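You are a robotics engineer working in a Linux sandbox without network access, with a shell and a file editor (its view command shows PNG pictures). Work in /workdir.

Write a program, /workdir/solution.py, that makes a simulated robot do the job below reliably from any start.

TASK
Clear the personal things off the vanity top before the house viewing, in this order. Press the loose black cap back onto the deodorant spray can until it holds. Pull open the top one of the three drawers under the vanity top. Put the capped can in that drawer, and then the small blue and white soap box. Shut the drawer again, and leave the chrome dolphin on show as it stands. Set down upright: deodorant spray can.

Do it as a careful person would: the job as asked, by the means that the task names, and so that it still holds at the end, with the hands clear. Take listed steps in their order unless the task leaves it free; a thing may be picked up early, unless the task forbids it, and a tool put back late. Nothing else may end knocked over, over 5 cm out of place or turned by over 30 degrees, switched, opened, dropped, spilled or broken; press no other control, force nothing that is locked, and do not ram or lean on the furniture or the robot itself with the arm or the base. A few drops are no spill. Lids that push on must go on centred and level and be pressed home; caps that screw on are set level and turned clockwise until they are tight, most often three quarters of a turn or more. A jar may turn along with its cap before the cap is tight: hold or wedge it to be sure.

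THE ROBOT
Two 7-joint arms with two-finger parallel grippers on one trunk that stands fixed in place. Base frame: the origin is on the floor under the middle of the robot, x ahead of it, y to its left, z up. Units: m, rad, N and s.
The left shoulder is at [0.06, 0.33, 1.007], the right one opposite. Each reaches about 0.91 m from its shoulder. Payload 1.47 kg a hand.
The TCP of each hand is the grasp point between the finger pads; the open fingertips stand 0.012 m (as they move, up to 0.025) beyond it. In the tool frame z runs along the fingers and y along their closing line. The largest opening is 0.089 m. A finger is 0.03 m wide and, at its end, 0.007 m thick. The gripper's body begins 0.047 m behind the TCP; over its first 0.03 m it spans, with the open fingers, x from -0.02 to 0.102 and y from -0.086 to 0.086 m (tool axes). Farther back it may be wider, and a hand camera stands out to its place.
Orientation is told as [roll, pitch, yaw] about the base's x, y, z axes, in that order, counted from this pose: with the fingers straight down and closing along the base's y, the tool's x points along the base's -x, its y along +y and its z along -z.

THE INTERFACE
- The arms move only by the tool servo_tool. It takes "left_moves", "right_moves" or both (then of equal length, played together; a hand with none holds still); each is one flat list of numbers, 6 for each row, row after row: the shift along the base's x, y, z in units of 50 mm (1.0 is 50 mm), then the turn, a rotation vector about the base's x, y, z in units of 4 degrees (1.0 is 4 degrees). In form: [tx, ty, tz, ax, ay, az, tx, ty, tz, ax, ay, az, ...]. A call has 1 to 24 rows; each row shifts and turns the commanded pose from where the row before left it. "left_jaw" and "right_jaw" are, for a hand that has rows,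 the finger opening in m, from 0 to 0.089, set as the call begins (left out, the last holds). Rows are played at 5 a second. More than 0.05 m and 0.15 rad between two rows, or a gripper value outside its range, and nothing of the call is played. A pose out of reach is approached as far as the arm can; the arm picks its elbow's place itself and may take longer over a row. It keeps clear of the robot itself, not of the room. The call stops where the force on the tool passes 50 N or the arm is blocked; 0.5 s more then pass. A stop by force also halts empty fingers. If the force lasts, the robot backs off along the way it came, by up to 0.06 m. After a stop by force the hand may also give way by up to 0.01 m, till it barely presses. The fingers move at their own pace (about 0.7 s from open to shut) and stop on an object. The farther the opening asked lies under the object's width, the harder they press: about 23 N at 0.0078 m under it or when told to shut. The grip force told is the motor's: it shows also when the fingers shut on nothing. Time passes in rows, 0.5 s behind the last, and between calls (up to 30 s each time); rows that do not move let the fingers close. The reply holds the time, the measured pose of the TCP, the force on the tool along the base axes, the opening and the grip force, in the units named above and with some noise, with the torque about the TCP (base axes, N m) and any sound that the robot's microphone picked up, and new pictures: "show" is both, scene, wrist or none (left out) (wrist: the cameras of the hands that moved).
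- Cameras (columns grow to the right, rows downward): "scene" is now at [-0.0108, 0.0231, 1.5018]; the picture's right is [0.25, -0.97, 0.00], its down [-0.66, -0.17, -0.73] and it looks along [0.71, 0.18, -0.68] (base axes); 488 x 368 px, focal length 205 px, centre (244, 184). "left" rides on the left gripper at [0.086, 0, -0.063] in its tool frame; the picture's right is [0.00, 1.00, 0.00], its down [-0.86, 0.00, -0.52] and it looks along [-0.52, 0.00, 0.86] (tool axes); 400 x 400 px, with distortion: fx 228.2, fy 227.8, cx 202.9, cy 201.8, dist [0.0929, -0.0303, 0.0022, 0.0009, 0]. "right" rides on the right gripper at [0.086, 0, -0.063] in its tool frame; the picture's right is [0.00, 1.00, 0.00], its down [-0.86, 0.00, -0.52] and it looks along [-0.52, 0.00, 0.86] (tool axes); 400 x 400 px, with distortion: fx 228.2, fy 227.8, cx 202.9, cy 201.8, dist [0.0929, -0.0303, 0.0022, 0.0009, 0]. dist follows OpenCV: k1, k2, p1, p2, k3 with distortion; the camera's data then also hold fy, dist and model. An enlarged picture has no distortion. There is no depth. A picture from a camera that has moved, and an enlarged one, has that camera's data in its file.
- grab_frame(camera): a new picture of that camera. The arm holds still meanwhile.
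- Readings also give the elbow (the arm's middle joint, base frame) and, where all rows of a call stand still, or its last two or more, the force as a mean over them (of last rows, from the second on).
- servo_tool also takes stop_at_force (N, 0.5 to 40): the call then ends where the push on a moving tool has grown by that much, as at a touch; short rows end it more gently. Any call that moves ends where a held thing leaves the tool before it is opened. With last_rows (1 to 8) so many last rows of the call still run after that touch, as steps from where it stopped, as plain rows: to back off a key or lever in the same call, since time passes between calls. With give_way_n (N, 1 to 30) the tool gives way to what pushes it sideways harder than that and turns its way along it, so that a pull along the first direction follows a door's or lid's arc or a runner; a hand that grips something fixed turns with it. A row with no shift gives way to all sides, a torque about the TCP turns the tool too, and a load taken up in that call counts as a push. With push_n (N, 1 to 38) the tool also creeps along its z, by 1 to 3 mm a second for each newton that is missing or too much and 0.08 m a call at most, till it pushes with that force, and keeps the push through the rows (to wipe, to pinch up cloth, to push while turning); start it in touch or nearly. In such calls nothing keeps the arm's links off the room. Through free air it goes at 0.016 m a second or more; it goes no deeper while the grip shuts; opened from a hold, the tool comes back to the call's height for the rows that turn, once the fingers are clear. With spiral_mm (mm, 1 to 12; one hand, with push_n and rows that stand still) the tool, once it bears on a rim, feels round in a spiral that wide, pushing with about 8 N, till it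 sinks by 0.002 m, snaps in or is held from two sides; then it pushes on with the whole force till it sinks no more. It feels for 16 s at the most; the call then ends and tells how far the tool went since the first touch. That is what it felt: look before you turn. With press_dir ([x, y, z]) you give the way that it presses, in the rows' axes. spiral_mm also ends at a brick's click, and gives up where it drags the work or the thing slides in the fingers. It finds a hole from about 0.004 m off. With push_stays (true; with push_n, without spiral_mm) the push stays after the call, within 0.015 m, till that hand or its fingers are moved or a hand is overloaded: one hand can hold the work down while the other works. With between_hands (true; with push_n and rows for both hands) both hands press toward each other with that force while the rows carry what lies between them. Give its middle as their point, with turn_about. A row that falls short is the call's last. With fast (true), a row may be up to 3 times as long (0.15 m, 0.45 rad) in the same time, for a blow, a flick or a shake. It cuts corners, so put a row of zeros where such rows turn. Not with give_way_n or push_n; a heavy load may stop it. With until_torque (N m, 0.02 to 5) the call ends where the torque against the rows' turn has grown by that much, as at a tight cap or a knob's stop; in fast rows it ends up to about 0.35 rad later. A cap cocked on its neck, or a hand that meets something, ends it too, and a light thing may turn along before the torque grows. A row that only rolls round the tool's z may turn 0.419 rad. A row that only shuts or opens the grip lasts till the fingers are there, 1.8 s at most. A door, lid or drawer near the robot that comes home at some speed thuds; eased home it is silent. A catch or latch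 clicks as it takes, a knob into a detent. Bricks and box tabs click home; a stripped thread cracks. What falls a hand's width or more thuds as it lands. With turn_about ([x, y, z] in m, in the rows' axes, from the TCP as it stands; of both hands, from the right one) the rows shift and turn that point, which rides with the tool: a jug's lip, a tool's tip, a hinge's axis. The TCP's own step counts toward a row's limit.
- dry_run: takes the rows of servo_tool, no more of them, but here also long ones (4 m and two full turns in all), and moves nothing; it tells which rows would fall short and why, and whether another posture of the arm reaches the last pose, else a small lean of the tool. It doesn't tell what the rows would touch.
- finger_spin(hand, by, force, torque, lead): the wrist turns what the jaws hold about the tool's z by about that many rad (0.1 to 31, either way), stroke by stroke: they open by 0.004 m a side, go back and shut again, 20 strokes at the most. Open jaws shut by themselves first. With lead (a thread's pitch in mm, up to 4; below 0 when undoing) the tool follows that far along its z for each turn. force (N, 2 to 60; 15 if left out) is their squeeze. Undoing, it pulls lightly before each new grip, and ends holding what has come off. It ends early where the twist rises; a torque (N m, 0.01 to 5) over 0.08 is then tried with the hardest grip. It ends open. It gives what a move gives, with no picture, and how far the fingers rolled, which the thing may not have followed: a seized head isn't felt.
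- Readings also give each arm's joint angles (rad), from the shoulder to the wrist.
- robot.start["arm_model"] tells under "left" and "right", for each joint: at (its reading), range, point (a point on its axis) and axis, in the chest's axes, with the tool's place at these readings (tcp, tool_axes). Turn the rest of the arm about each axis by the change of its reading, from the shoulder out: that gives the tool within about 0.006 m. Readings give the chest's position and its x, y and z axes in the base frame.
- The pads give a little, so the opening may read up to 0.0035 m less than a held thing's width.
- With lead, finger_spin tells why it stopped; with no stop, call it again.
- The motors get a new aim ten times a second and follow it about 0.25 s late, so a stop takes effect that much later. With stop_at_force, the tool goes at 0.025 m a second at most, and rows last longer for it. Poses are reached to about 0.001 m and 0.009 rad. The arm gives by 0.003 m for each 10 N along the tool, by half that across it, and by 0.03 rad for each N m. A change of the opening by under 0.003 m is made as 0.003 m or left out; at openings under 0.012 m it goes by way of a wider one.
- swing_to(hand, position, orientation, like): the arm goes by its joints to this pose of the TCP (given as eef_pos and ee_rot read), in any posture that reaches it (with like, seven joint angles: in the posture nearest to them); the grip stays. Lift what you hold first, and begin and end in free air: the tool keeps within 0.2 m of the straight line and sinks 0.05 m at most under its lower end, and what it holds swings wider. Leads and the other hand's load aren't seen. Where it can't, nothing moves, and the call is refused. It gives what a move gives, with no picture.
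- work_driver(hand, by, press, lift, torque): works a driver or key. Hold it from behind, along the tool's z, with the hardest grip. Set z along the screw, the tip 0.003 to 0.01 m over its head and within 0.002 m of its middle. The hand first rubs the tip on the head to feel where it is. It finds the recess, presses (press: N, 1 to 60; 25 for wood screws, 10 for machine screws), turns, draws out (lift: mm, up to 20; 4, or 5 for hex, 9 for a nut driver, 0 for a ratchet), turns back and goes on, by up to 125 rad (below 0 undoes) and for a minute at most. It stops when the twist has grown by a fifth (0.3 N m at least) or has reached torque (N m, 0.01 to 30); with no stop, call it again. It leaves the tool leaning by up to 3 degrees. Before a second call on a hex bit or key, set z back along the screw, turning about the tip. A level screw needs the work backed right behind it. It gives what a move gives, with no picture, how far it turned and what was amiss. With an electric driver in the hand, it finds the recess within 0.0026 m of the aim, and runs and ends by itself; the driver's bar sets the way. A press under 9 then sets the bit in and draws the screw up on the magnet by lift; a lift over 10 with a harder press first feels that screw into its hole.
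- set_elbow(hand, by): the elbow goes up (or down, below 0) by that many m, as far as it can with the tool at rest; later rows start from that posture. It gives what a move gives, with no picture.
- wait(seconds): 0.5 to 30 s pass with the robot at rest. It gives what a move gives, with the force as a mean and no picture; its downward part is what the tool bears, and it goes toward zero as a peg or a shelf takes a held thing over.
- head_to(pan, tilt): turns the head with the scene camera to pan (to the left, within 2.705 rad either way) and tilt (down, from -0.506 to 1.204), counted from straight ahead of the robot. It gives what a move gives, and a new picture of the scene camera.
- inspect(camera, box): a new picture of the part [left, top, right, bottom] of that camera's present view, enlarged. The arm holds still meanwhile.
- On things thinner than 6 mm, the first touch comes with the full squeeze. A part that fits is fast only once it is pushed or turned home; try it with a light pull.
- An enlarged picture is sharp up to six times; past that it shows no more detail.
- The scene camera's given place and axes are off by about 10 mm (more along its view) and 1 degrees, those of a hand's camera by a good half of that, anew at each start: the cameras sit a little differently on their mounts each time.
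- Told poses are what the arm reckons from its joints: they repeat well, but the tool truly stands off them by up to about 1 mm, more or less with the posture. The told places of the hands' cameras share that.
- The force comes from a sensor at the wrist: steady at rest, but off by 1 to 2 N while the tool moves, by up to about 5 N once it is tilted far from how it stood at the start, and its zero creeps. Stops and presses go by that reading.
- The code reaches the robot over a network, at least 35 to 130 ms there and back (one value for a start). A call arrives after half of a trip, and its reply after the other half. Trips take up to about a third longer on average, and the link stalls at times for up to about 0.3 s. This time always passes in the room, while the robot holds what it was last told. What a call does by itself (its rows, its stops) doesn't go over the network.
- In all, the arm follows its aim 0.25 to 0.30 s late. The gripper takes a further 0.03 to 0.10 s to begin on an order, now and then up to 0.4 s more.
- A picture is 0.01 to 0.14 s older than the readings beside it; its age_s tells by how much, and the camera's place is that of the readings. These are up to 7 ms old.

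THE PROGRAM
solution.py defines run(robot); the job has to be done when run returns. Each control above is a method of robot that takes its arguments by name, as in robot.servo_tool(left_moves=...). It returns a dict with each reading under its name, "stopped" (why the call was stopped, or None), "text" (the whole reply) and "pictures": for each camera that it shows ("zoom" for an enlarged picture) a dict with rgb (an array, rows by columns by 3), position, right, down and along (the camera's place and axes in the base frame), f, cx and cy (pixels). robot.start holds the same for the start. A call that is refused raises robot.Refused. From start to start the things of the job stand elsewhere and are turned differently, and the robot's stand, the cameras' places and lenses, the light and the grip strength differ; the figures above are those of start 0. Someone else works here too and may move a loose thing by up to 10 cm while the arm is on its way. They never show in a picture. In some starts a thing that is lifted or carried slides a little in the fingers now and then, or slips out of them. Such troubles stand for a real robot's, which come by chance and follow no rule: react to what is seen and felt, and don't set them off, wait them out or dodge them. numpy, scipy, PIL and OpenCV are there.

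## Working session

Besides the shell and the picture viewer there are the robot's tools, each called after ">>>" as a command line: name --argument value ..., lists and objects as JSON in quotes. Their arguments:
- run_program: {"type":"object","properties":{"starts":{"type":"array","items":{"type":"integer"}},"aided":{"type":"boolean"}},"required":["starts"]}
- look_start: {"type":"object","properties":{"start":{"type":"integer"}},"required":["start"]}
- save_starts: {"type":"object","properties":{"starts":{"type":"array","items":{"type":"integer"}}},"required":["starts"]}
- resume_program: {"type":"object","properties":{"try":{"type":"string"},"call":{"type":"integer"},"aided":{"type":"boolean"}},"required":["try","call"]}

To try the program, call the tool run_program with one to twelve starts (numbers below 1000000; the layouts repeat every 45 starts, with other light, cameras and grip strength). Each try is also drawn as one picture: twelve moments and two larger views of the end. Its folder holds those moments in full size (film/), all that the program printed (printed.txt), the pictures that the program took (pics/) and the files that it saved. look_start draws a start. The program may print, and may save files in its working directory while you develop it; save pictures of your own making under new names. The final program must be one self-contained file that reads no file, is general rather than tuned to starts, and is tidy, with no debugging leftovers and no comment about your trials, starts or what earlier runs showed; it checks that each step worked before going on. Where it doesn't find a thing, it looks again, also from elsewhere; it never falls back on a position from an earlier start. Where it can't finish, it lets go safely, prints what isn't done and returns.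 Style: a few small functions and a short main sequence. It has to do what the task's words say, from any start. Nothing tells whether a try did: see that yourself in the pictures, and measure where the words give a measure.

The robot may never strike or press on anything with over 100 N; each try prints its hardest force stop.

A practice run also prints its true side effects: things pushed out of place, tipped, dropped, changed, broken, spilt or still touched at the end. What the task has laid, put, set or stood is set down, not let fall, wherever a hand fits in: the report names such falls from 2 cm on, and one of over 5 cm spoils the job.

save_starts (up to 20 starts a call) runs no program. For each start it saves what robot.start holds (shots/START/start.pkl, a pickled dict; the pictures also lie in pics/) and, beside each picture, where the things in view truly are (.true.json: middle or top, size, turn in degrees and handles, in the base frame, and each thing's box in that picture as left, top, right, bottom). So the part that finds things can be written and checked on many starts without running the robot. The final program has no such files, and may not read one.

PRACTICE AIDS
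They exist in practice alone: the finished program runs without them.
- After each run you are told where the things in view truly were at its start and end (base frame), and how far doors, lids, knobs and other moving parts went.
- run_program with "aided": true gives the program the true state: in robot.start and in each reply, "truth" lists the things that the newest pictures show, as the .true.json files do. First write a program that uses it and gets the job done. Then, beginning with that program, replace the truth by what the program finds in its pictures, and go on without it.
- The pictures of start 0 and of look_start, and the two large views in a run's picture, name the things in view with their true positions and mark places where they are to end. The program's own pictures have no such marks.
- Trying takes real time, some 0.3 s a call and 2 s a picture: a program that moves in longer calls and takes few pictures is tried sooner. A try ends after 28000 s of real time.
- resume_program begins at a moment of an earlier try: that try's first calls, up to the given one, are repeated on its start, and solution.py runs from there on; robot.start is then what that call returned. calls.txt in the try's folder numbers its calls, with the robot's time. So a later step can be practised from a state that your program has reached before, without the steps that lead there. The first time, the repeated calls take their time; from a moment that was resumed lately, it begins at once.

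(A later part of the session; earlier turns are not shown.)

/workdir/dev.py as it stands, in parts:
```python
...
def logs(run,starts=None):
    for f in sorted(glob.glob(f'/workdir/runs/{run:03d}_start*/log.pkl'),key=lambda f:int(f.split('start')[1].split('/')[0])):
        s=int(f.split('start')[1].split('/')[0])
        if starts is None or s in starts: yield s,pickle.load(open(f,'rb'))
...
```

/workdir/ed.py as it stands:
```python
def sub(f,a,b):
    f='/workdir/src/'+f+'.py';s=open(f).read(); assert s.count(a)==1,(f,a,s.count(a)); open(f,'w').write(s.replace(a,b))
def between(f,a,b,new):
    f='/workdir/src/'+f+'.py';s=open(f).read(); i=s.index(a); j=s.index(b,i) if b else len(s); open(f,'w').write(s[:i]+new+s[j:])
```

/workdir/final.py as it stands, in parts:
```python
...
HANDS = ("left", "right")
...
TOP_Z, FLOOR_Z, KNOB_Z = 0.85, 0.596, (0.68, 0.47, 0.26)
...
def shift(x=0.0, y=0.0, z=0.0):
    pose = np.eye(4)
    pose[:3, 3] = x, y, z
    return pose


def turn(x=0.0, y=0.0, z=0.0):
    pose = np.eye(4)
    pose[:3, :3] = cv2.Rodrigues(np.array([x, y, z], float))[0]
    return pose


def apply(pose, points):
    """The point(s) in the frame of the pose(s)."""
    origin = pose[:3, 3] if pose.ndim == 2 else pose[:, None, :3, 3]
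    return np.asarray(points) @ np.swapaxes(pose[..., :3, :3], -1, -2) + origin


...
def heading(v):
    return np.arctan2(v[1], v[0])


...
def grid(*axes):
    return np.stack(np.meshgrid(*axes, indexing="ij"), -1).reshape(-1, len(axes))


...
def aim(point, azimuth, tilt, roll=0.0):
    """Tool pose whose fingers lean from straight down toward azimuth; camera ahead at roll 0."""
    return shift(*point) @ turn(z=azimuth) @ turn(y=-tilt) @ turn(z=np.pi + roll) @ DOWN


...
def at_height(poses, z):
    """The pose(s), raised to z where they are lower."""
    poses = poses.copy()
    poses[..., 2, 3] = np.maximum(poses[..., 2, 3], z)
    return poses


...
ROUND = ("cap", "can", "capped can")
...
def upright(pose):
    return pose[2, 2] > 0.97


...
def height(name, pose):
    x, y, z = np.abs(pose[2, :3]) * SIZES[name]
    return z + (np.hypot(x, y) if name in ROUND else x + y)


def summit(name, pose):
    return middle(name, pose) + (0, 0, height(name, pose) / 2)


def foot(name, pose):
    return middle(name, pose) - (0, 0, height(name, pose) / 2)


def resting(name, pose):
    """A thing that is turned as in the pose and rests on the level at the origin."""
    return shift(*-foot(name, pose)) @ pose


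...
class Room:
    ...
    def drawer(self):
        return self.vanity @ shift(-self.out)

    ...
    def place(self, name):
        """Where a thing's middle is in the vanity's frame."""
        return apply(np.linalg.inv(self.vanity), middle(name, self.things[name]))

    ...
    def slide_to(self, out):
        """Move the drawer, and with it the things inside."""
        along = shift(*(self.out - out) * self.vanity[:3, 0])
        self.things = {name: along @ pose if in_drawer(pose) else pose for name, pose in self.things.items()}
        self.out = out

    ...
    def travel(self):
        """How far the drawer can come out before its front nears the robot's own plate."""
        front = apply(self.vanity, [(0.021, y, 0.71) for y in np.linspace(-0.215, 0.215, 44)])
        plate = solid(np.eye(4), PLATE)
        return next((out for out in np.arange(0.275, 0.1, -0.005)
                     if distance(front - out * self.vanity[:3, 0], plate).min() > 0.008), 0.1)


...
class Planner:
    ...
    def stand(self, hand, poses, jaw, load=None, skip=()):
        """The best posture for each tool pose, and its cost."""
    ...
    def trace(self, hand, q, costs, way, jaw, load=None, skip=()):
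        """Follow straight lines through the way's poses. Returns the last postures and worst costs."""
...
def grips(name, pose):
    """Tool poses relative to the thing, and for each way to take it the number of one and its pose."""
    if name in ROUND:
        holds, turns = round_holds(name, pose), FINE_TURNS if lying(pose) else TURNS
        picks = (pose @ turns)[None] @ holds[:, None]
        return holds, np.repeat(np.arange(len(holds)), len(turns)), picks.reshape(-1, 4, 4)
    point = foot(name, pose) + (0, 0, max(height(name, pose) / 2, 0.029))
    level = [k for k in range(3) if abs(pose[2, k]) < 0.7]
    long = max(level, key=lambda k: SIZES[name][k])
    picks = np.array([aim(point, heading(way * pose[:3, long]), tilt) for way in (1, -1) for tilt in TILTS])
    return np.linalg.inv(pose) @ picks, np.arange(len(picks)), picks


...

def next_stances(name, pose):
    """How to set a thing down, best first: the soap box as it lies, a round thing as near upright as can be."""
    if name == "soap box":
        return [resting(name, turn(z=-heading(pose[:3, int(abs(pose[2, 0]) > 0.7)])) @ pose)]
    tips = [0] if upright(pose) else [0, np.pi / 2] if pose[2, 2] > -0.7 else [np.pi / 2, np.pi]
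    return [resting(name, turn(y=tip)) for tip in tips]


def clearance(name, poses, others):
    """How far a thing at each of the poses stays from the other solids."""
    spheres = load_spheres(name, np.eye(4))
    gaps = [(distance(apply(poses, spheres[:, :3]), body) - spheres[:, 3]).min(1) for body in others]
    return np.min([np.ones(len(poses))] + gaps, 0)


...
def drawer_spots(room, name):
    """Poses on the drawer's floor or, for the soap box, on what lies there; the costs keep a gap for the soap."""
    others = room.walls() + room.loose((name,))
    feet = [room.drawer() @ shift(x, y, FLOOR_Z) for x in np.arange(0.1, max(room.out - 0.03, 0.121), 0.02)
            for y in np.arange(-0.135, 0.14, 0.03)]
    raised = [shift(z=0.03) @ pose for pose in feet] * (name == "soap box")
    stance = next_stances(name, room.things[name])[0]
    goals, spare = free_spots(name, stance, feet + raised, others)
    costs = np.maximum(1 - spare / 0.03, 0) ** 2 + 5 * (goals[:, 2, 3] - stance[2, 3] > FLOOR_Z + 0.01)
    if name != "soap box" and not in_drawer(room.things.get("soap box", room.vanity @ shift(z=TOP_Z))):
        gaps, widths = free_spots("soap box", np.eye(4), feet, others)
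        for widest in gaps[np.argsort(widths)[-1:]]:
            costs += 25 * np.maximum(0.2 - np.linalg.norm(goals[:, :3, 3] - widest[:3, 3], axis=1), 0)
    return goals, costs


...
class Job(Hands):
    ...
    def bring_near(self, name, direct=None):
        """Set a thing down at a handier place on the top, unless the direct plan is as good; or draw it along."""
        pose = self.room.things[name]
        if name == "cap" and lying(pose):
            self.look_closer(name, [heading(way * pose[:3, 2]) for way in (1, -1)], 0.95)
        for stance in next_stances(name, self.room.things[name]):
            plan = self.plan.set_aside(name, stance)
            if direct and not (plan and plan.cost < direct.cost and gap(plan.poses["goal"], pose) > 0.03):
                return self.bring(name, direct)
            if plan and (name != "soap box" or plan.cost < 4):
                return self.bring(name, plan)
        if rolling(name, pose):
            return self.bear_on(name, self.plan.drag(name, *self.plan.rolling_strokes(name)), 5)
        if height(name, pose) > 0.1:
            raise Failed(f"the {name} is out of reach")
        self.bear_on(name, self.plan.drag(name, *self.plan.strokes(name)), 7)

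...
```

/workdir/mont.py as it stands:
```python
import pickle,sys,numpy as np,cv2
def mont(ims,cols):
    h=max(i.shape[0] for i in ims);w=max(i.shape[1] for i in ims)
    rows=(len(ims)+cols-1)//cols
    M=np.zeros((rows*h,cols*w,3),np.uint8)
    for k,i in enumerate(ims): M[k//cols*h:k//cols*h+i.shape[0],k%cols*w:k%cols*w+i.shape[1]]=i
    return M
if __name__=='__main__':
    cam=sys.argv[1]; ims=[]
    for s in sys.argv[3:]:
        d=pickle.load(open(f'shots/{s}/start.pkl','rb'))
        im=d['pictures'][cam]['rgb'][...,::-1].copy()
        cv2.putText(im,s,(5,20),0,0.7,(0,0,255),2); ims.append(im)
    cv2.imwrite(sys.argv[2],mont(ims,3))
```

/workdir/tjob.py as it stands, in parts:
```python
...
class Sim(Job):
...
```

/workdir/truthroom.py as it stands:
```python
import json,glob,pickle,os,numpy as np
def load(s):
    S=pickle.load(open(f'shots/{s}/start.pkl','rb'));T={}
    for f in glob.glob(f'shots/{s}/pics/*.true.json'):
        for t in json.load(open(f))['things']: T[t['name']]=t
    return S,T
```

>>> run_program --starts '[91,103,104,112,124,134,98,120,123,130,132,97]' --aided true

```text
start 91: the program ran to its end; ended at 560 s after 228 calls; force stops 0; side effects: none; picture: runs/035_start91/film.png
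truly, at the start (base frame, m): deodorant can middle [0.66, -0.103, 0.927], turned 171.0 degrees; vanity top drawer middle [0.793, 0.06, 0.638], slid to 0.0 (shut 0.0, open 0.293); soap box middle [0.792, 0.146, 0.867], turned -139.0 degrees
truly, at the end (base frame, m): vanity top drawer middle [0.793, 0.06, 0.638], slid to -0.0 (shut 0.0, open 0.293); soap box middle [0.792, 0.136, 0.613], turned -75.0 degrees
truly, parts that move: vanity top drawer slides from 0 (shut) to 293 (open) mm: 0 at the start, 0 to 271.8 on the way, -0 at the end; window basin hot tap turns from 0 (shut) to 90 (open) degrees: 0 at the start, 0 to 0 on the way, 0 at the end; side basin cold tap turns from 0 (shut) to 90 (open) degrees: 0 at the start, 0 to 0 on the way, 0 at the end; side basin hot tap turns from 0 (shut) to 90 (open) degrees: 0 at the start, 0 to 0 on the way, 0 at the end; vanity middle drawer slides from 0 (shut) to 293 (open) mm: 0 at the start, 0 to 0 on the way, 0 at the end; side basin right door turns from 0 (shut) to 100 (open) degrees: 0 at the start, 0 to 0 on the way, 0 at the end
 t 560.1 pics 52 real 1283

start 103: the program ran to its end; ended at 514 s after 201 calls; force stops 0; side effects: none; picture: runs/035_start103/film.png
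truly, at the start (base frame, m): deodorant can middle [0.696, 0.092, 0.927], turned -22.0 degrees; vanity top drawer middle [0.695, 0.214, 0.638], slid to 0.0 (shut 0.0, open 0.293); soap box middle [0.621, 0.325, 0.867], turned 45.0 degrees
truly, at the end (base frame, m): deodorant can middle [0.742, 0.112, 0.673], turned -65.0 degrees; vanity top drawer middle [0.695, 0.214, 0.638], slid to -0.0 (shut 0.0, open 0.293); soap box middle [0.656, 0.279, 0.613], turned 14.0 degrees
truly, parts that move: vanity top drawer slides from 0 (shut) to 293 (open) mm: 0 at the start, 0 to 269.3 on the way, -0 at the end; side basin cold tap turns from 0 (shut) to 90 (open) degrees: 0 at the start, 0 to 0 on the way, 0 at the end; side basin hot tap turns from 0 (shut) to 90 (open) degrees: 0 at the start, 0 to 0 on the way, 0 at the end; vanity middle drawer slides from 0 (shut) to 293 (open) mm: 0 at the start, 0 to 0 on the way, 0 at the end; side basin right door turns from 0 (shut) to 100 (open) degrees: 0 at the start, 0 to 0 on the way, 0 at the end
 t 514.0 pics 43 real 1178

start 104: the program ran to its end; ended at 1272 s after 509 calls; force stops 0; side effects: none; picture: runs/035_start104/film.png
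truly, at the start (base frame, m): deodorant can middle [0.655, -0.451, 0.927], turned -174.0 degrees; vanity top drawer middle [0.568, -0.483, 0.638], slid to 0.0 (shut 0.0, open 0.293); soap box middle [0.692, -0.532, 0.867], turned -143.0 degrees; lid middle [0.41, -0.622, 0.871], turned 135.0 degrees
truly, at the end (base frame, m): vanity top drawer middle [0.568, -0.483, 0.638], slid to 0.0 (shut 0.0, open 0.293)
truly, parts that move: vanity top drawer slides from 0 (shut) to 293 (open) mm: 0 at the start, 0 to 200.9 on the way, 0 at the end; window basin hot tap turns from 0 (shut) to 90 (open) degrees: 0 at the start, 0 to 0 on the way, 0 at the end; side basin cold tap turns from 0 (shut) to 90 (open) degrees: 0 at the start, 0 to 0 on the way, 0 at the end; vanity middle drawer slides from 0 (shut) to 293 (open) mm: 0 at the start, 0 to 0 on the way, 0 at the end; side basin right door turns from 0 (shut) to 100 (open) degrees: 0 at the start, 0 to 0 on the way, 0 at the end
 STOP 98.6 stopped in row 5 (right hand): the held thing left the tool; the commanded pose is now the measured one
 trouble 98.6 #12 the cap slipped out of the fingers
 trouble 285.9 #31 the cap is no longer where it was
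 STOP 369.3 stopped in row 9 (right hand): the held thing left the tool; the commanded pose is now the measured one
 trouble 369.3 #40 the cap slipped out of the fingers
 STOP 452.9 stopped in row 20 (right hand): the held thing left the tool; the commanded pose is now the measured one
 trouble 452.9 #49 the cap slipped out of the fingers
 t 1272.2 pics 117 real 1941

start 112: the program ran to its end; ended at 607 s after 255 calls; force stops 0; side effects: none; picture: runs/035_start112/film.png
truly, at the start (base frame, m): deodorant can middle [0.907, -0.164, 0.927], turned 58.0 degrees; vanity top drawer middle [0.693, 0.01, 0.638], slid to 0.0 (shut 0.0, open 0.293); soap box middle [0.886, 0.045, 0.867], turned 50.0 degrees
truly, at the end (base frame, m): deodorant can middle [0.694, -0.096, 0.673], turned -2.0 degrees; vanity top drawer middle [0.693, 0.01, 0.638], slid to -0.0 (shut 0.0, open 0.293); soap box middle [0.693, 0.084, 0.613], turned 30.0 degrees
truly, parts that move: vanity top drawer slides from 0 (shut) to 293 (open) mm: 0 at the start, 0 to 274.8 on the way, -0 at the end; window basin hot tap turns from 0 (shut) to 90 (open) degrees: 0 at the start, 0 to 0 on the way, 0 at the end; vanity middle drawer slides from 0 (shut) to 293 (open) mm: 0 at the start, 0 to 0 on the way, 0 at the end; side basin cold tap turns from 0 (shut) to 90 (open) degrees: 0 at the start, 0 to 0 on the way, 0 at the end; side basin hot tap turns from 0 (shut) to 90 (open) degrees: 0 at the start, 0 to 0 on the way, 0 at the end; side basin right door turns from 0 (shut) to 100 (open) degrees: 0 at the start, 0 to 0 on the way, 0 at the end
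 t 607.3 pics 51 real 1273

start 124: the program ran to its end; ended at 749 s after 318 calls; force stops 0; side effects: none; picture: runs/035_start124/film.png
truly, at the start (base frame, m): deodorant can middle [0.77, -0.267, 0.927], turned 30.0 degrees; vanity top drawer middle [0.793, 0.06, 0.638], slid to 0.0 (shut 0.0, open 0.293); soap box middle [0.744, 0.167, 0.867], turned -98.0 degrees; window basin hot tap middle [0.405, -0.878, 0.919], turned to 0.0 degrees (shut 0.0, open 90.0)
truly, at the end (base frame, m): deodorant can middle [0.751, -0.044, 0.673], turned 105.0 degrees; vanity top drawer middle [0.793, 0.06, 0.638], slid to -0.0 (shut 0.0, open 0.293); soap box middle [0.813, 0.136, 0.613], turned -135.0 degrees
truly, parts that move: vanity top drawer slides from 0 (shut) to 293 (open) mm: 0 at the start, 0 to 272.5 on the way, -0 at the end; window basin hot tap turns from 0 (shut) to 90 (open) degrees: 0 at the start, 0 to 0 on the way, 0 at the end; vanity middle drawer slides from 0 (shut) to 293 (open) mm: 0 at the start, 0 to 0 on the way, 0 at the end; side basin cold tap turns from 0 (shut) to 90 (open) degrees: 0 at the start, 0 to 0 on the way, 0 at the end; side basin right door turns from 0 (shut) to 100 (open) degrees: 0 at the start, 0 to 0 on the way, 0 at the end
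 trouble 413.1 #46 the soap box is no longer where it was
 STOP 493.3 stopped in row 5 (left hand): the held thing left the tool; the commanded pose is now the measured one
 trouble 493.3 #55 the soap box slipped out of the fingers
 t 748.8 pics 80 real 1495

start 134: the program ran to its end; ended at 516 s after 208 calls; force stops 0; side effects: none; picture: runs/035_start134/film.png
truly, at the start (base frame, m): deodorant can middle [0.631, -0.639, 0.927], turned 12.0 degrees; vanity top drawer middle [0.603, -0.518, 0.638], slid to 0.0 (shut 0.0, open 0.293); soap box middle [0.566, -0.718, 0.867], turned -96.0 degrees; lid middle [0.445, -0.658, 0.871], turned 135.0 degrees
truly, at the end (base frame, m): vanity top drawer middle [0.603, -0.518, 0.638], slid to -0.0 (shut 0.0, open 0.293); window basin hot tap middle [-0.334, -0.907, 0.919], turned to 0.0 degrees (shut 0.0, open 90.0)
truly, parts that move: vanity top drawer slides from 0 (shut) to 293 (open) mm: 0 at the start, 0 to 254.6 on the way, -0 at the end; vanity middle drawer slides from 0 (shut) to 293 (open) mm: 0 at the start, 0 to 0 on the way, 0 at the end; side basin right door turns from 0 (shut) to 100 (open) degrees: 0 at the start, 0 to 0 on the way, 0 at the end; window basin hot tap turns from 0 (shut) to 90 (open) degrees: 0 at the start, 0 to 0 on the way, 0 at the end
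 t 516.2 pics 43 real 1175

start 98: the program ran to its end; ended at 594 s after 241 calls; force stops 0; side effects: none; picture: runs/035_start98/film.png
truly, at the start (base frame, m): deodorant can middle [0.869, -0.018, 0.927], turned -9.0 degrees; vanity top drawer middle [0.695, 0.214, 0.638], slid to 0.0 (shut 0.0, open 0.293); soap box middle [0.754, 0.293, 0.867], turned 116.0 degrees
truly, at the end (base frame, m): deodorant can middle [0.751, 0.126, 0.673], turned 95.0 degrees; vanity top drawer middle [0.695, 0.214, 0.638], slid to -0.0 (shut 0.0, open 0.293); soap box middle [0.641, 0.266, 0.613], turned 89.0 degrees
truly, parts that move: vanity top drawer slides from 0 (shut) to 293 (open) mm: 0 at the start, 0 to 273.2 on the way, -0 at the end; side basin cold tap turns from 0 (shut) to 90 (open) degrees: 0 at the start, 0 to 0 on the way, 0 at the end; side basin hot tap turns from 0 (shut) to 90 (open) degrees: 0 at the start, 0 to 0 on the way, 0 at the end; vanity middle drawer slides from 0 (shut) to 293 (open) mm: 0 at the start, 0 to 0 on the way, 0 at the end; side basin right door turns from 0 (shut) to 100 (open) degrees: 0 at the start, 0 to 0 on the way, 0 at the end
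 trouble 425.9 #39 the soap box is no longer where it was
 t 594.4 pics 53 real 1283

start 120: the program ran to its end; ended at 647 s after 270 calls; force stops 0; side effects: none; picture: runs/035_start120/film.png
truly, at the start (base frame, m): deodorant can middle [0.679, -0.216, 0.927], turned -174.0 degrees; vanity top drawer middle [0.643, 0.06, 0.638], slid to 0.0 (shut 0.0, open 0.293); soap box middle [0.827, -0.038, 0.867], turned 176.0 degrees; lid middle [0.63, -0.15, 0.871], turned 180.0 degrees
truly, at the end (base frame, m): deodorant can middle [0.605, -0.045, 0.673], turned -81.0 degrees; vanity top drawer middle [0.643, 0.06, 0.638], slid to -0.0 (shut 0.0, open 0.293); soap box middle [0.662, 0.134, 0.613], turned -150.0 degrees
truly, parts that move: vanity top drawer slides from 0 (shut) to 293 (open) mm: 0 at the start, 0 to 274.1 on the way, -0 at the end; side basin cold tap turns from 0 (shut) to 90 (open) degrees: 0 at the start, 0 to 0 on the way, 0 at the end; vanity middle drawer slides from 0 (shut) to 293 (open) mm: 0 at the start, 0 to 0 on the way, 0 at the end; side basin right door turns from 0 (shut) to 100 (open) degrees: 0 at the start, 0 to 0 on the way, 0 at the end
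 STOP 391.5 stopped in row 3 (right hand): the held thing left the tool; the commanded pose is now the measured one
 trouble 391.5 #38 the soap box slipped out of the fingers
 STOP 469.0 stopped in row 18 (right hand): the held thing left the tool; the commanded pose is now the measured one
 trouble 469.0 #49 the soap box slipped out of the fingers
 t 647.4 pics 65 real 1397

start 123: the program ran to its end; ended at 632 s after 257 calls; force stops 0; side effects: none; picture: runs/035_start123/film.png
truly, at the start (base frame, m): deodorant can middle [0.626, 0.138, 0.927], turned -171.0 degrees; vanity top drawer middle [0.743, 0.06, 0.638], slid to 0.0 (shut 0.0, open 0.293); soap box middle [0.843, 0.002, 0.867], turned 55.0 degrees
truly, at the end (base frame, m): deodorant can middle [0.703, -0.045, 0.673], turned 114.0 degrees; vanity top drawer middle [0.743, 0.06, 0.638], slid to -0.0 (shut 0.0, open 0.293); soap box middle [0.763, 0.135, 0.613], turned 59.0 degrees
truly, parts that move: vanity top drawer slides from 0 (shut) to 293 (open) mm: 0 at the start, 0 to 273.2 on the way, -0 at the end; window basin hot tap turns from 0 (shut) to 90 (open) degrees: 0 at the start, 0 to 0 on the way, 0 at the end; side basin cold tap turns from 0 (shut) to 90 (open) degrees: 0 at the start, 0 to 0 on the way, 0 at the end; vanity middle drawer slides from 0 (shut) to 293 (open) mm: 0 at the start, 0 to 0 on the way, 0 at the end; side basin right door turns from 0 (shut) to 100 (open) degrees: 0 at the start, 0 to 0 on the way, 0 at the end
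 t 632.3 pics 52 real 1321

start 130: the program ran to its end; ended at 874 s after 346 calls; force stops 0; side effects: none; picture: runs/035_start130/film.png
truly, at the start (base frame, m): deodorant can middle [0.682, -0.105, 0.927], turned -110.0 degrees; vanity top drawer middle [0.793, 0.01, 0.638], slid to 0.0 (shut 0.0, open 0.293); soap box middle [0.848, 0.092, 0.867], turned 55.0 degrees
truly, at the end (base frame, m): deodorant can middle [0.75, -0.095, 0.673], turned 175.0 degrees; vanity top drawer middle [0.793, 0.01, 0.638], slid to -0.0 (shut 0.0, open 0.293); soap box middle [0.813, 0.055, 0.613], turned -45.0 degrees
truly, parts that move: vanity top drawer slides from 0 (shut) to 293 (open) mm: 0 at the start, 0 to 271.7 on the way, -0 at the end; vanity middle drawer slides from 0 (shut) to 293 (open) mm: 0 at the start, 0 to 0 on the way, 0 at the end; side basin right door turns from 0 (shut) to 100 (open) degrees: 0 at the start, 0 to 0 on the way, 0 at the end; side basin cold tap turns from 0 (shut) to 90 (open) degrees: 0 at the start, 0 to 0 on the way, 0 at the end; side basin hot tap turns from 0 (shut) to 90 (open) degrees: 0 at the start, 0 to 0 on the way, 0 at the end
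 STOP 281.6 stopped in row 19 (right hand): the held thing left the tool; the commanded pose is now the measured one
 trouble 281.6 #27 the capped can slipped out of the fingers
 trouble 680.3 #59 the soap box is no longer where it was
 t 873.9 pics 73 real 1537

start 132: the program ran to its end; ended at 522 s after 208 calls; force stops 0; side effects: none; picture: runs/035_start132/film.png
truly, at the start (base frame, m): deodorant can middle [0.856, 0.27, 0.927], turned -61.0 degrees; vanity top drawer middle [0.624, 0.285, 0.638], slid to 0.0 (shut 0.0, open 0.293); soap box middle [0.568, 0.264, 0.867], turned -40.0 degrees
truly, at the end (base frame, m): deodorant can middle [0.669, 0.181, 0.673], turned -119.0 degrees; vanity top drawer middle [0.624, 0.285, 0.638], slid to -0.0 (shut 0.0, open 0.293); soap box middle [0.583, 0.351, 0.613], turned -90.0 degrees
truly, parts that move: vanity top drawer slides from 0 (shut) to 293 (open) mm: 0 at the start, 0 to 271.8 on the way, -0 at the end; side basin cold tap turns from 0 (shut) to 90 (open) degrees: 0 at the start, 0 to 0 on the way, 0 at the end; side basin hot tap turns from 0 (shut) to 90 (open) degrees: 0 at the start, 0 to 0 on the way, 0 at the end; vanity middle drawer slides from 0 (shut) to 293 (open) mm: 0 at the start, 0 to 0 on the way, 0 at the end; side basin right door turns from 0 (shut) to 100 (open) degrees: 0 at the start, 0 to 0 on the way, 0 at the end
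 t 522.0 pics 43 real 1125

start 97: the program ran to its end; ended at 555 s after 228 calls; force stops 0; side effects: none; picture: runs/035_start97/film.png
truly, at the start (base frame, m): deodorant can middle [0.826, 0.123, 0.927], turned 89.0 degrees; vanity top drawer middle [0.743, 0.06, 0.638], slid to 0.0 (shut 0.0, open 0.293); soap box middle [0.838, -0.048, 0.867], turned 163.0 degrees
truly, at the end (base frame, m): deodorant can middle [0.697, -0.068, 0.673], turned -2.0 degrees; vanity top drawer middle [0.743, 0.06, 0.638], slid to 0.0 (shut 0.0, open 0.293); soap box middle [0.784, 0.105, 0.613], turned 134.0 degrees
truly, parts that move: vanity top drawer slides from 0 (shut) to 293 (open) mm: 0 at the start, 0 to 276.3 on the way, 0 at the end; side basin cold tap turns from 0 (shut) to 90 (open) degrees: 0 at the start, 0 to 0 on the way, 0 at the end; side basin hot tap turns from 0 (shut) to 90 (open) degrees: 0 at the start, 0 to 0 on the way, 0 at the end; vanity middle drawer slides from 0 (shut) to 293 (open) mm: 0 at the start, 0 to 0 on the way, 0 at the end; side basin right door turns from 0 (shut) to 100 (open) degrees: 0 at the start, 0 to 0 on the way, 0 at the end
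 t 555.3 pics 44 real 1181
```

```bash
cd /workdir && export OMP_NUM_THREADS=1 OPENBLAS_NUM_THREADS=1 && cat > endstate.py <<'E'
# endstate.py RUN : last true sighting of each thing, in the drawer's frame
from dev import *
for s,L in logs(int(sys.argv[1])):
    last={}
    for i,l in enumerate(L):
        for t in l['truth'] or []:
            if l['vanity'] is not None and t['name'] in('deodorant can','lid','soap box'):
                last[t['name']]=(i,apply(np.linalg.inv(l['vanity']@shift(-l['out'])),t['centre']).round(3).tolist(),t['tilt'])
    print(s,len(L),last)
E
python endstate.py 35; grep -h heard runs/035_start*/notes.txt | cut -d' ' -f3- | sort | uniq -c; grep -H "lower" runs/035_start*/notes.txt | sed 's/runs.035_start//; s/.notes.txt//' | awk '{printf "%s %s | ", $1,$3} END{print ""}'
```

```text
91 52 {'deodorant can': (51, [0.119, -0.105, 0.673], 0), 'soap box': (51, [0.161, 0.077, 0.613], 0), 'lid': (50, [0.12, -0.105, 0.74], 0)}
97 44 {'deodorant can': (43, [0.117, -0.129, 0.673], 0), 'soap box': (43, [0.204, 0.044, 0.613], 0), 'lid': (42, [0.114, -0.128, 0.74], 0)}
98 53 {'deodorant can': (52, [0.14, -0.103, 0.673], 0), 'soap box': (52, [0.16, 0.074, 0.613], 0), 'lid': (51, [0.14, -0.104, 0.74], 0)}
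103 43 {'deodorant can': (42, [0.123, -0.104, 0.673], 0), 'soap box': (42, [0.18, 0.075, 0.613], 0), 'lid': (41, [0.123, -0.104, 0.74], 0)}
104 117 {'deodorant can': (116, [0.144, -0.106, 0.673], 0), 'soap box': (116, [0.142, 0.044, 0.613], 0), 'lid': (115, [0.143, -0.106, 0.74], 0)}
112 51 {'deodorant can': (50, [0.163, -0.105, 0.673], 0), 'soap box': (50, [0.162, 0.075, 0.613], 0), 'lid': (49, [0.162, -0.105, 0.74], 0)}
120 65 {'deodorant can': (64, [0.124, -0.105, 0.673], 0), 'soap box': (64, [0.182, 0.074, 0.613], 0), 'lid': (63, [0.123, -0.104, 0.74], 0)}
123 52 {'deodorant can': (51, [0.122, -0.105, 0.673], 0), 'soap box': (51, [0.182, 0.075, 0.613], 0), 'lid': (50, [0.121, -0.105, 0.74], 0)}
124 80 {'deodorant can': (79, [0.121, -0.104, 0.673], 0), 'soap box': (79, [0.182, 0.076, 0.613], 0), 'lid': (78, [0.12, -0.105, 0.74], 0)}
130 73 {'deodorant can': (72, [0.12, -0.106, 0.673], 0), 'soap box': (72, [0.183, 0.044, 0.613], 0), 'lid': (71, [0.118, -0.105, 0.74], 0)}
132 43 {'deodorant can': (42, [0.12, -0.106, 0.673], 0), 'soap box': (42, [0.179, 0.075, 0.613], 0), 'lid': (41, [0.119, -0.107, 0.74], 0)}
134 43 {'deodorant can': (42, [0.16, -0.105, 0.673], 0), 'soap box': (42, [0.139, 0.077, 0.613], 0), 'lid': (41, [0.159, -0.106, 0.74], 0)}
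     12 snap
      4 thud
103:117 0.0013 | 103:322 0.0359 | 103:438 0.0001 | 104:204 0.0018 | 104:549 0.0037 | 104:658 0.0005 | 104:757 0.0012 | 104:953 0.0039 | 104:1071 0.0009 | 104:1186 0.0011 | 112:96 0.0168 | 112:107 0.0014 | 112:305 0.0 | 112:387 -0.0002 | 112:496 0.0012 | 120:95 -0.0003 | 120:313 0.0359 | 120:559 0.0001 | 123:101 0.0006 | 123:320 -0.0003 | 123:416 0.0009 | 123:511 0.0011 | 124:90 0.0009 | 124:256 0.0006 | 124:343 0.0015 | 124:578 0.0038 | 124:668 0.0015 | 130:99 0.001 | 130:375 0.0474 | 130:497 -0.0001 | 130:595 -0.0004 | 130:779 0.0001 | 132:121 0.0011 | 132:334 0.0009 | 132:451 0.0011 | 134:103 0.0016 | 134:304 -0.0004 | 134:415 0.0005 | 91:102 0.0013 | 91:197 0.001 | 91:369 0.0014 | 91:479 0.001 | 97:108 0.0015 | 97:332 0.0345 | 97:444 0.0008 | 98:117 0.001 | 98:309 0.0007 | 98:519 0.001 | 
```

View /workdir/runs/035_start104/film.png

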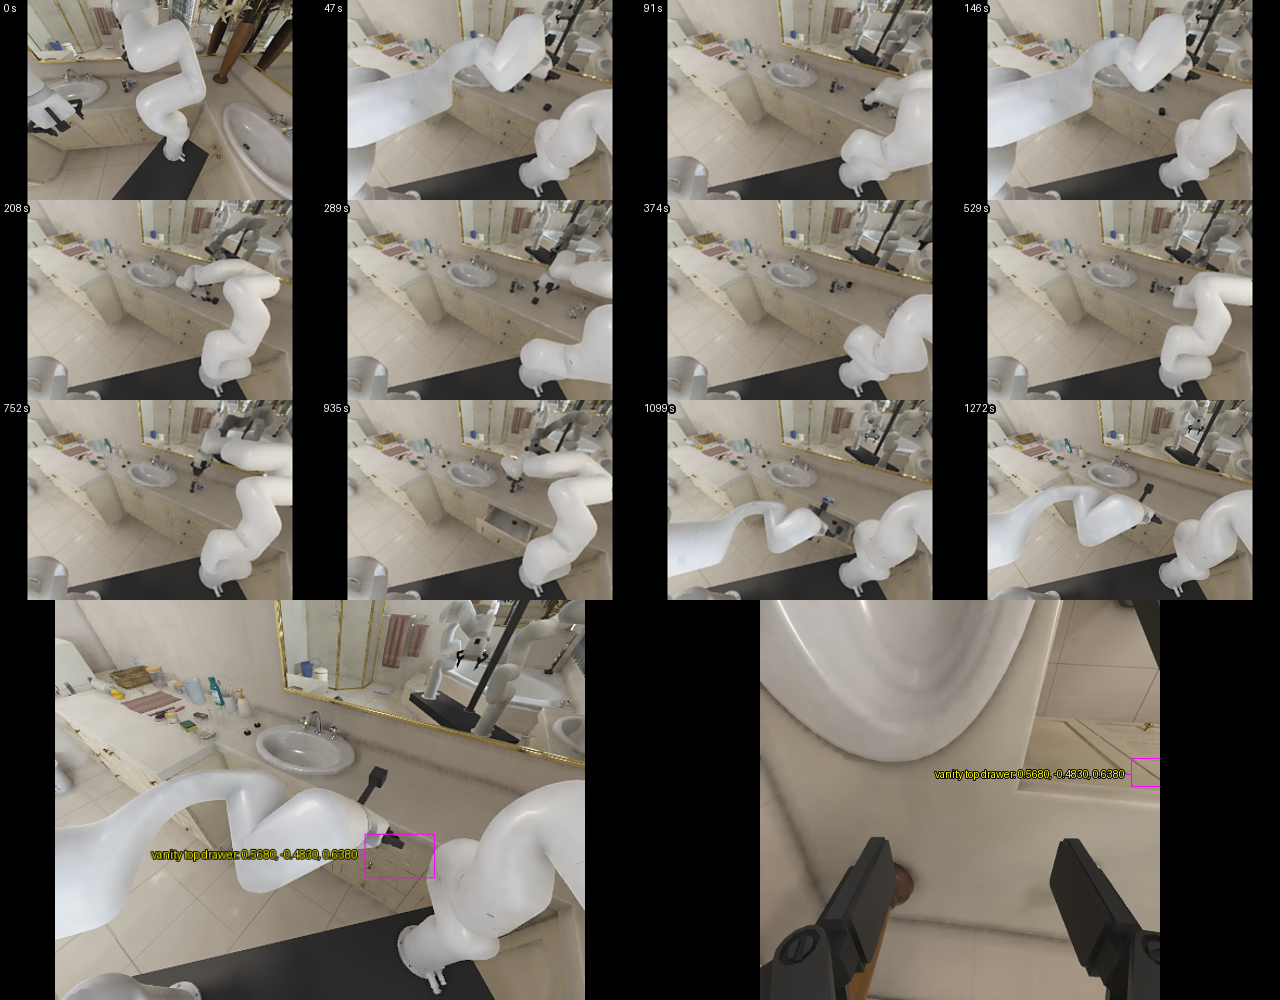

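```bash
cd /workdir && export OMP_NUM_THREADS=1 OPENBLAS_NUM_THREADS=1 && cat > t20.py <<'E'
from tjob import *
s=Sim(28);room=s.room;print(room.vanity.round(3),room.travel(),{n:room.place(n).round(3) for n in room.things})
for n in('cap','can'): del room.things[n]
for out in(.155,.16):
  room.slide_to(out)
  for h in(.136,.11,.09,.075,.06,.045,.029):
    par=grid(np.arange(.07,.16,.01),np.arange(-.12,.13,.04),np.arange(24)*np.pi/12,np.arange(-1.2,1.21,.15))
    P=np.array([room.drawer()@aim((x,y,FLOOR_Z+h),a,abs(t),np.pi*(t<0)) for x,y,a,t in par]);o=f'{out} h {h}'
    for hand in HANDS:
        q,c=s.plan.stand(hand,P,.074);n0=np.isfinite(c).sum()
        _,c1=s.plan.trace(hand,q,c,[at_height(P,1.0)],.074)
        B=P@shift(z=-.15);_,c2=s.plan.trace(hand,q,c,[B,at_height(B,1.0)],.074)
        o+=f' | {hand} stand {n0} up {np.isfinite(c1).sum()} back {np.isfinite(c2).sum()}'
        for cc in(c1,c2):
            k=np.argmin(cc)
            if np.isfinite(cc[k]): o+=f' {cc[k]:.1f}{par[k].round(2).tolist()}'
    print(o,flush=True)
E
timeout 570 python t20.py
```

```text
[[ 0.707  0.707  0.     0.418]
 [-0.707  0.707  0.    -0.404]
 [ 0.     0.     1.     0.   ]
 [ 0.     0.     0.     1.   ]] 0.15499999999999992 {'cap': array([ 0.148, -0.21 ,  0.871]), 'can': array([ 0.305, -0.054,  0.927]), 'soap box': array([0.313, 0.147, 0.867]), 'dolphin': array([ 0.243, -0.45 ,  0.918])}
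0.155 h 0.136 | left stand 53 up 25 back 36 0.6[0.09, 0.04, 0.0, -0.3] 0.5[0.09, 0.0, 0.0, -0.3] | right stand 61 up 42 back 33 0.9[0.09, 0.12, 0.0, -0.3] 0.9[0.09, 0.12, 0.0, -0.3]
0.155 h 0.11 | left stand 15 up 0 back 4 1.1[0.09, 0.08, 0.0, -0.15] | right stand 52 up 9 back 9 1.4[0.09, 0.08, 0.0, -0.15] 1.4[0.09, 0.08, 0.0, -0.15]
0.155 h 0.09 | left stand 2 up 0 back 0 | right stand 9 up 0 back 0
0.155 h 0.075 | left stand 1 up 0 back 0 | right stand 9 up 0 back 0
0.155 h 0.06 | left stand 0 up 0 back 0 | right stand 8 up 0 back 0
0.155 h 0.045 | left stand 1 up 0 back 0 | right stand 130 up 0 back 0
0.155 h 0.029 | left stand 0 up 0 back 0 | right stand 30 up 0 back 0
0.16 h 0.136 | left stand 62 up 26 back 39 0.6[0.09, 0.04, 0.0, -0.3] 0.5[0.09, 0.0, 0.0, -0.3] | right stand 71 up 51 back 48 0.9[0.08, 0.12, 0.0, -0.0] 0.9[0.08, 0.12, 0.0, -0.0]
0.16 h 0.11 | left stand 24 up 0 back 6 1.0[0.09, 0.08, 0.0, -0.15] | right stand 62 up 8 back 7 1.2[0.09, 0.08, 0.0, -0.15] 1.2[0.09, 0.08, 0.0, -0.15]
0.16 h 0.09 | left stand 5 up 0 back 0 | right stand 32 up 0 back 0
0.16 h 0.075 | left stand 2 up 0 back 0 | right stand 19 up 0 back 0
0.16 h 0.06 | left stand 2 up 0 back 0 | right stand 33 up 0 back 0
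0.16 h 0.045 | left stand 2 up 0 back 0 | right stand 174 up 0 back 0
0.16 h 0.029 | left stand 0 up 0 back 0 | right stand 80 up 0 back 0
```

```bash
cd /workdir && export OMP_NUM_THREADS=1 OPENBLAS_NUM_THREADS=1 && rm -rf src_old7 && cp -r src src_old7 && python - <<'E'
from ed import *
between('d_plan','def next_stances','def clearance','''def next_stances(room, name):
    """How to set a thing down, best first: a round thing as near upright as can be, the soap box as it lies.

    Where the drawer opens too little for the hand to reach its floor, the soap box goes in on end.
    """
    pose = room.things[name]
    if name in ROUND:
        tips = [0] if upright(pose) else [0, np.pi / 2] if pose[2, 2] > -0.7 else [np.pi / 2, np.pi]
        return [resting(name, turn(y=tip)) for tip in tips]
    on_end = abs(pose[2, 0]) > 0.7
    ends = [turn(y=np.pi / 2), turn(y=-np.pi / 2)] * (room.out < 0.19 and not on_end)
    return [resting(name, tip) for tip in ends + [turn(z=-heading(pose[:3, int(on_end)])) @ pose]]


''')
sub('d_plan','next_stances(name, room.things[name])[0]','next_stances(room, name)[0]')
sub('g_job','next_stances(name, self.room.things[name])','next_stances(self.room, name)')
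sub('d_plan','point = foot(name, pose) + (0, 0, max(height(name, pose) / 2, 0.029))','point = summit(name, pose) - (0, 0, 0.005)')
E
timeout 570 python tjob.py 28
```

```text
28 | cap r c0.9 t+0.5 L0.18  lK0.15 | capped can r c8.6 t-0.3 E L0.03 -0.3 IN[0.1,0.135,0.596] | soap box r c2.4 t+0.7 L0.05 -0.9 top-lying[0.11,0.06,0.85] | soap box r c1.5 t+0.2 L0.03 +0.2 top-lying[0.11,0.06,0.85] | soap box r c1.5 t+0.2 L0.04 +0.2 top-lying[0.11,0.06,0.85] | soap box r c1.5 t+0.2 L0.04 +0.2 top-lying[0.11,0.06,0.85] | soap box r c1.5 t+0.2 L0.04 +0.2 top-lying[0.11,0.06,0.85] | soap box r c1.5 t+0.2 L0.04 +0.2 top-lying[0.11,0.06,0.85] | soap box r c1.5 t+0.2 L0.04 +0.2 top-lying[0.11,0.06,0.85] | soap box r c1.5 t+0.2 L0.04 +0.2 top-lying[0.11,0.06,0.85] LOOP 47s
```

```bash
cd /workdir && export OMP_NUM_THREADS=1 OPENBLAS_NUM_THREADS=1 && cat > t21.py <<'E'
from tjob import *
s=Sim(28);room=s.room
for n in('cap','can'): del room.things[n]
room.slide_to(.155)
for h in(.136,.127,.117,.11,.1):
    par=grid(np.arange(.08,.125,.01),np.arange(-.135,.14,.03),np.arange(-2,3)*np.pi/12,np.arange(-.6,.11,.1))
    P=np.array([room.drawer()@aim((x,y,FLOOR_Z+h),a,abs(t),np.pi*(t<=0)) for x,y,a,t in par]);o=f'h {h}'
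    for hand in HANDS:
        q,c=s.plan.stand(hand,P,.078)
        _,c1=s.plan.trace(hand,q,c,[at_height(P,1.0)],.078);ok=np.isfinite(c1)
        o+=f'\n  {hand} up {ok.sum()} '+' '.join(str(np.unique(par[ok][:,k].round(2)).tolist()) for k in range(4))
    print(o,flush=True)
E
timeout 570 python t21.py
```

```text
h 0.136
  left up 57 [0.08, 0.09, 0.1, 0.11] [-0.05, -0.02, 0.01, 0.04, 0.07, 0.1, 0.14] [-0.26, 0.0, 0.26] [-0.6, -0.5, -0.4, -0.3, -0.2]
  right up 71 [0.08, 0.09, 0.1, 0.11] [0.04, 0.07, 0.1, 0.14] [-0.26, 0.0, 0.26] [-0.6, -0.5, -0.4, -0.3, -0.2, -0.1, -0.0]
h 0.127
  left up 25 [0.09, 0.1, 0.11] [-0.02, 0.01, 0.04, 0.07, 0.1, 0.14] [-0.26, 0.0, 0.26] [-0.5, -0.4, -0.3, -0.2]
  right up 50 [0.08, 0.09, 0.1, 0.11] [0.04, 0.07, 0.1, 0.14] [-0.26, 0.0, 0.26] [-0.5, -0.4, -0.3, -0.2, -0.1, -0.0]
h 0.117
  left up 5 [0.09, 0.1] [0.04, 0.07, 0.1] [-0.26, 0.0] [-0.3, -0.2]
  right up 14 [0.08, 0.09, 0.1] [0.04, 0.07, 0.1] [-0.26, 0.0, 0.26] [-0.3, -0.2, -0.1, -0.0]
h 0.11
  left up 1 [0.09] [0.1] [0.0] [-0.2]
  right up 9 [0.08, 0.09] [0.04, 0.07, 0.1] [0.0] [-0.2, -0.1, -0.0]
h 0.1
  left up 0 [] [] [] []
  right up 5 [0.08, 0.09] [0.04, 0.07, 0.1] [0.0] [-0.1, -0.0]
```

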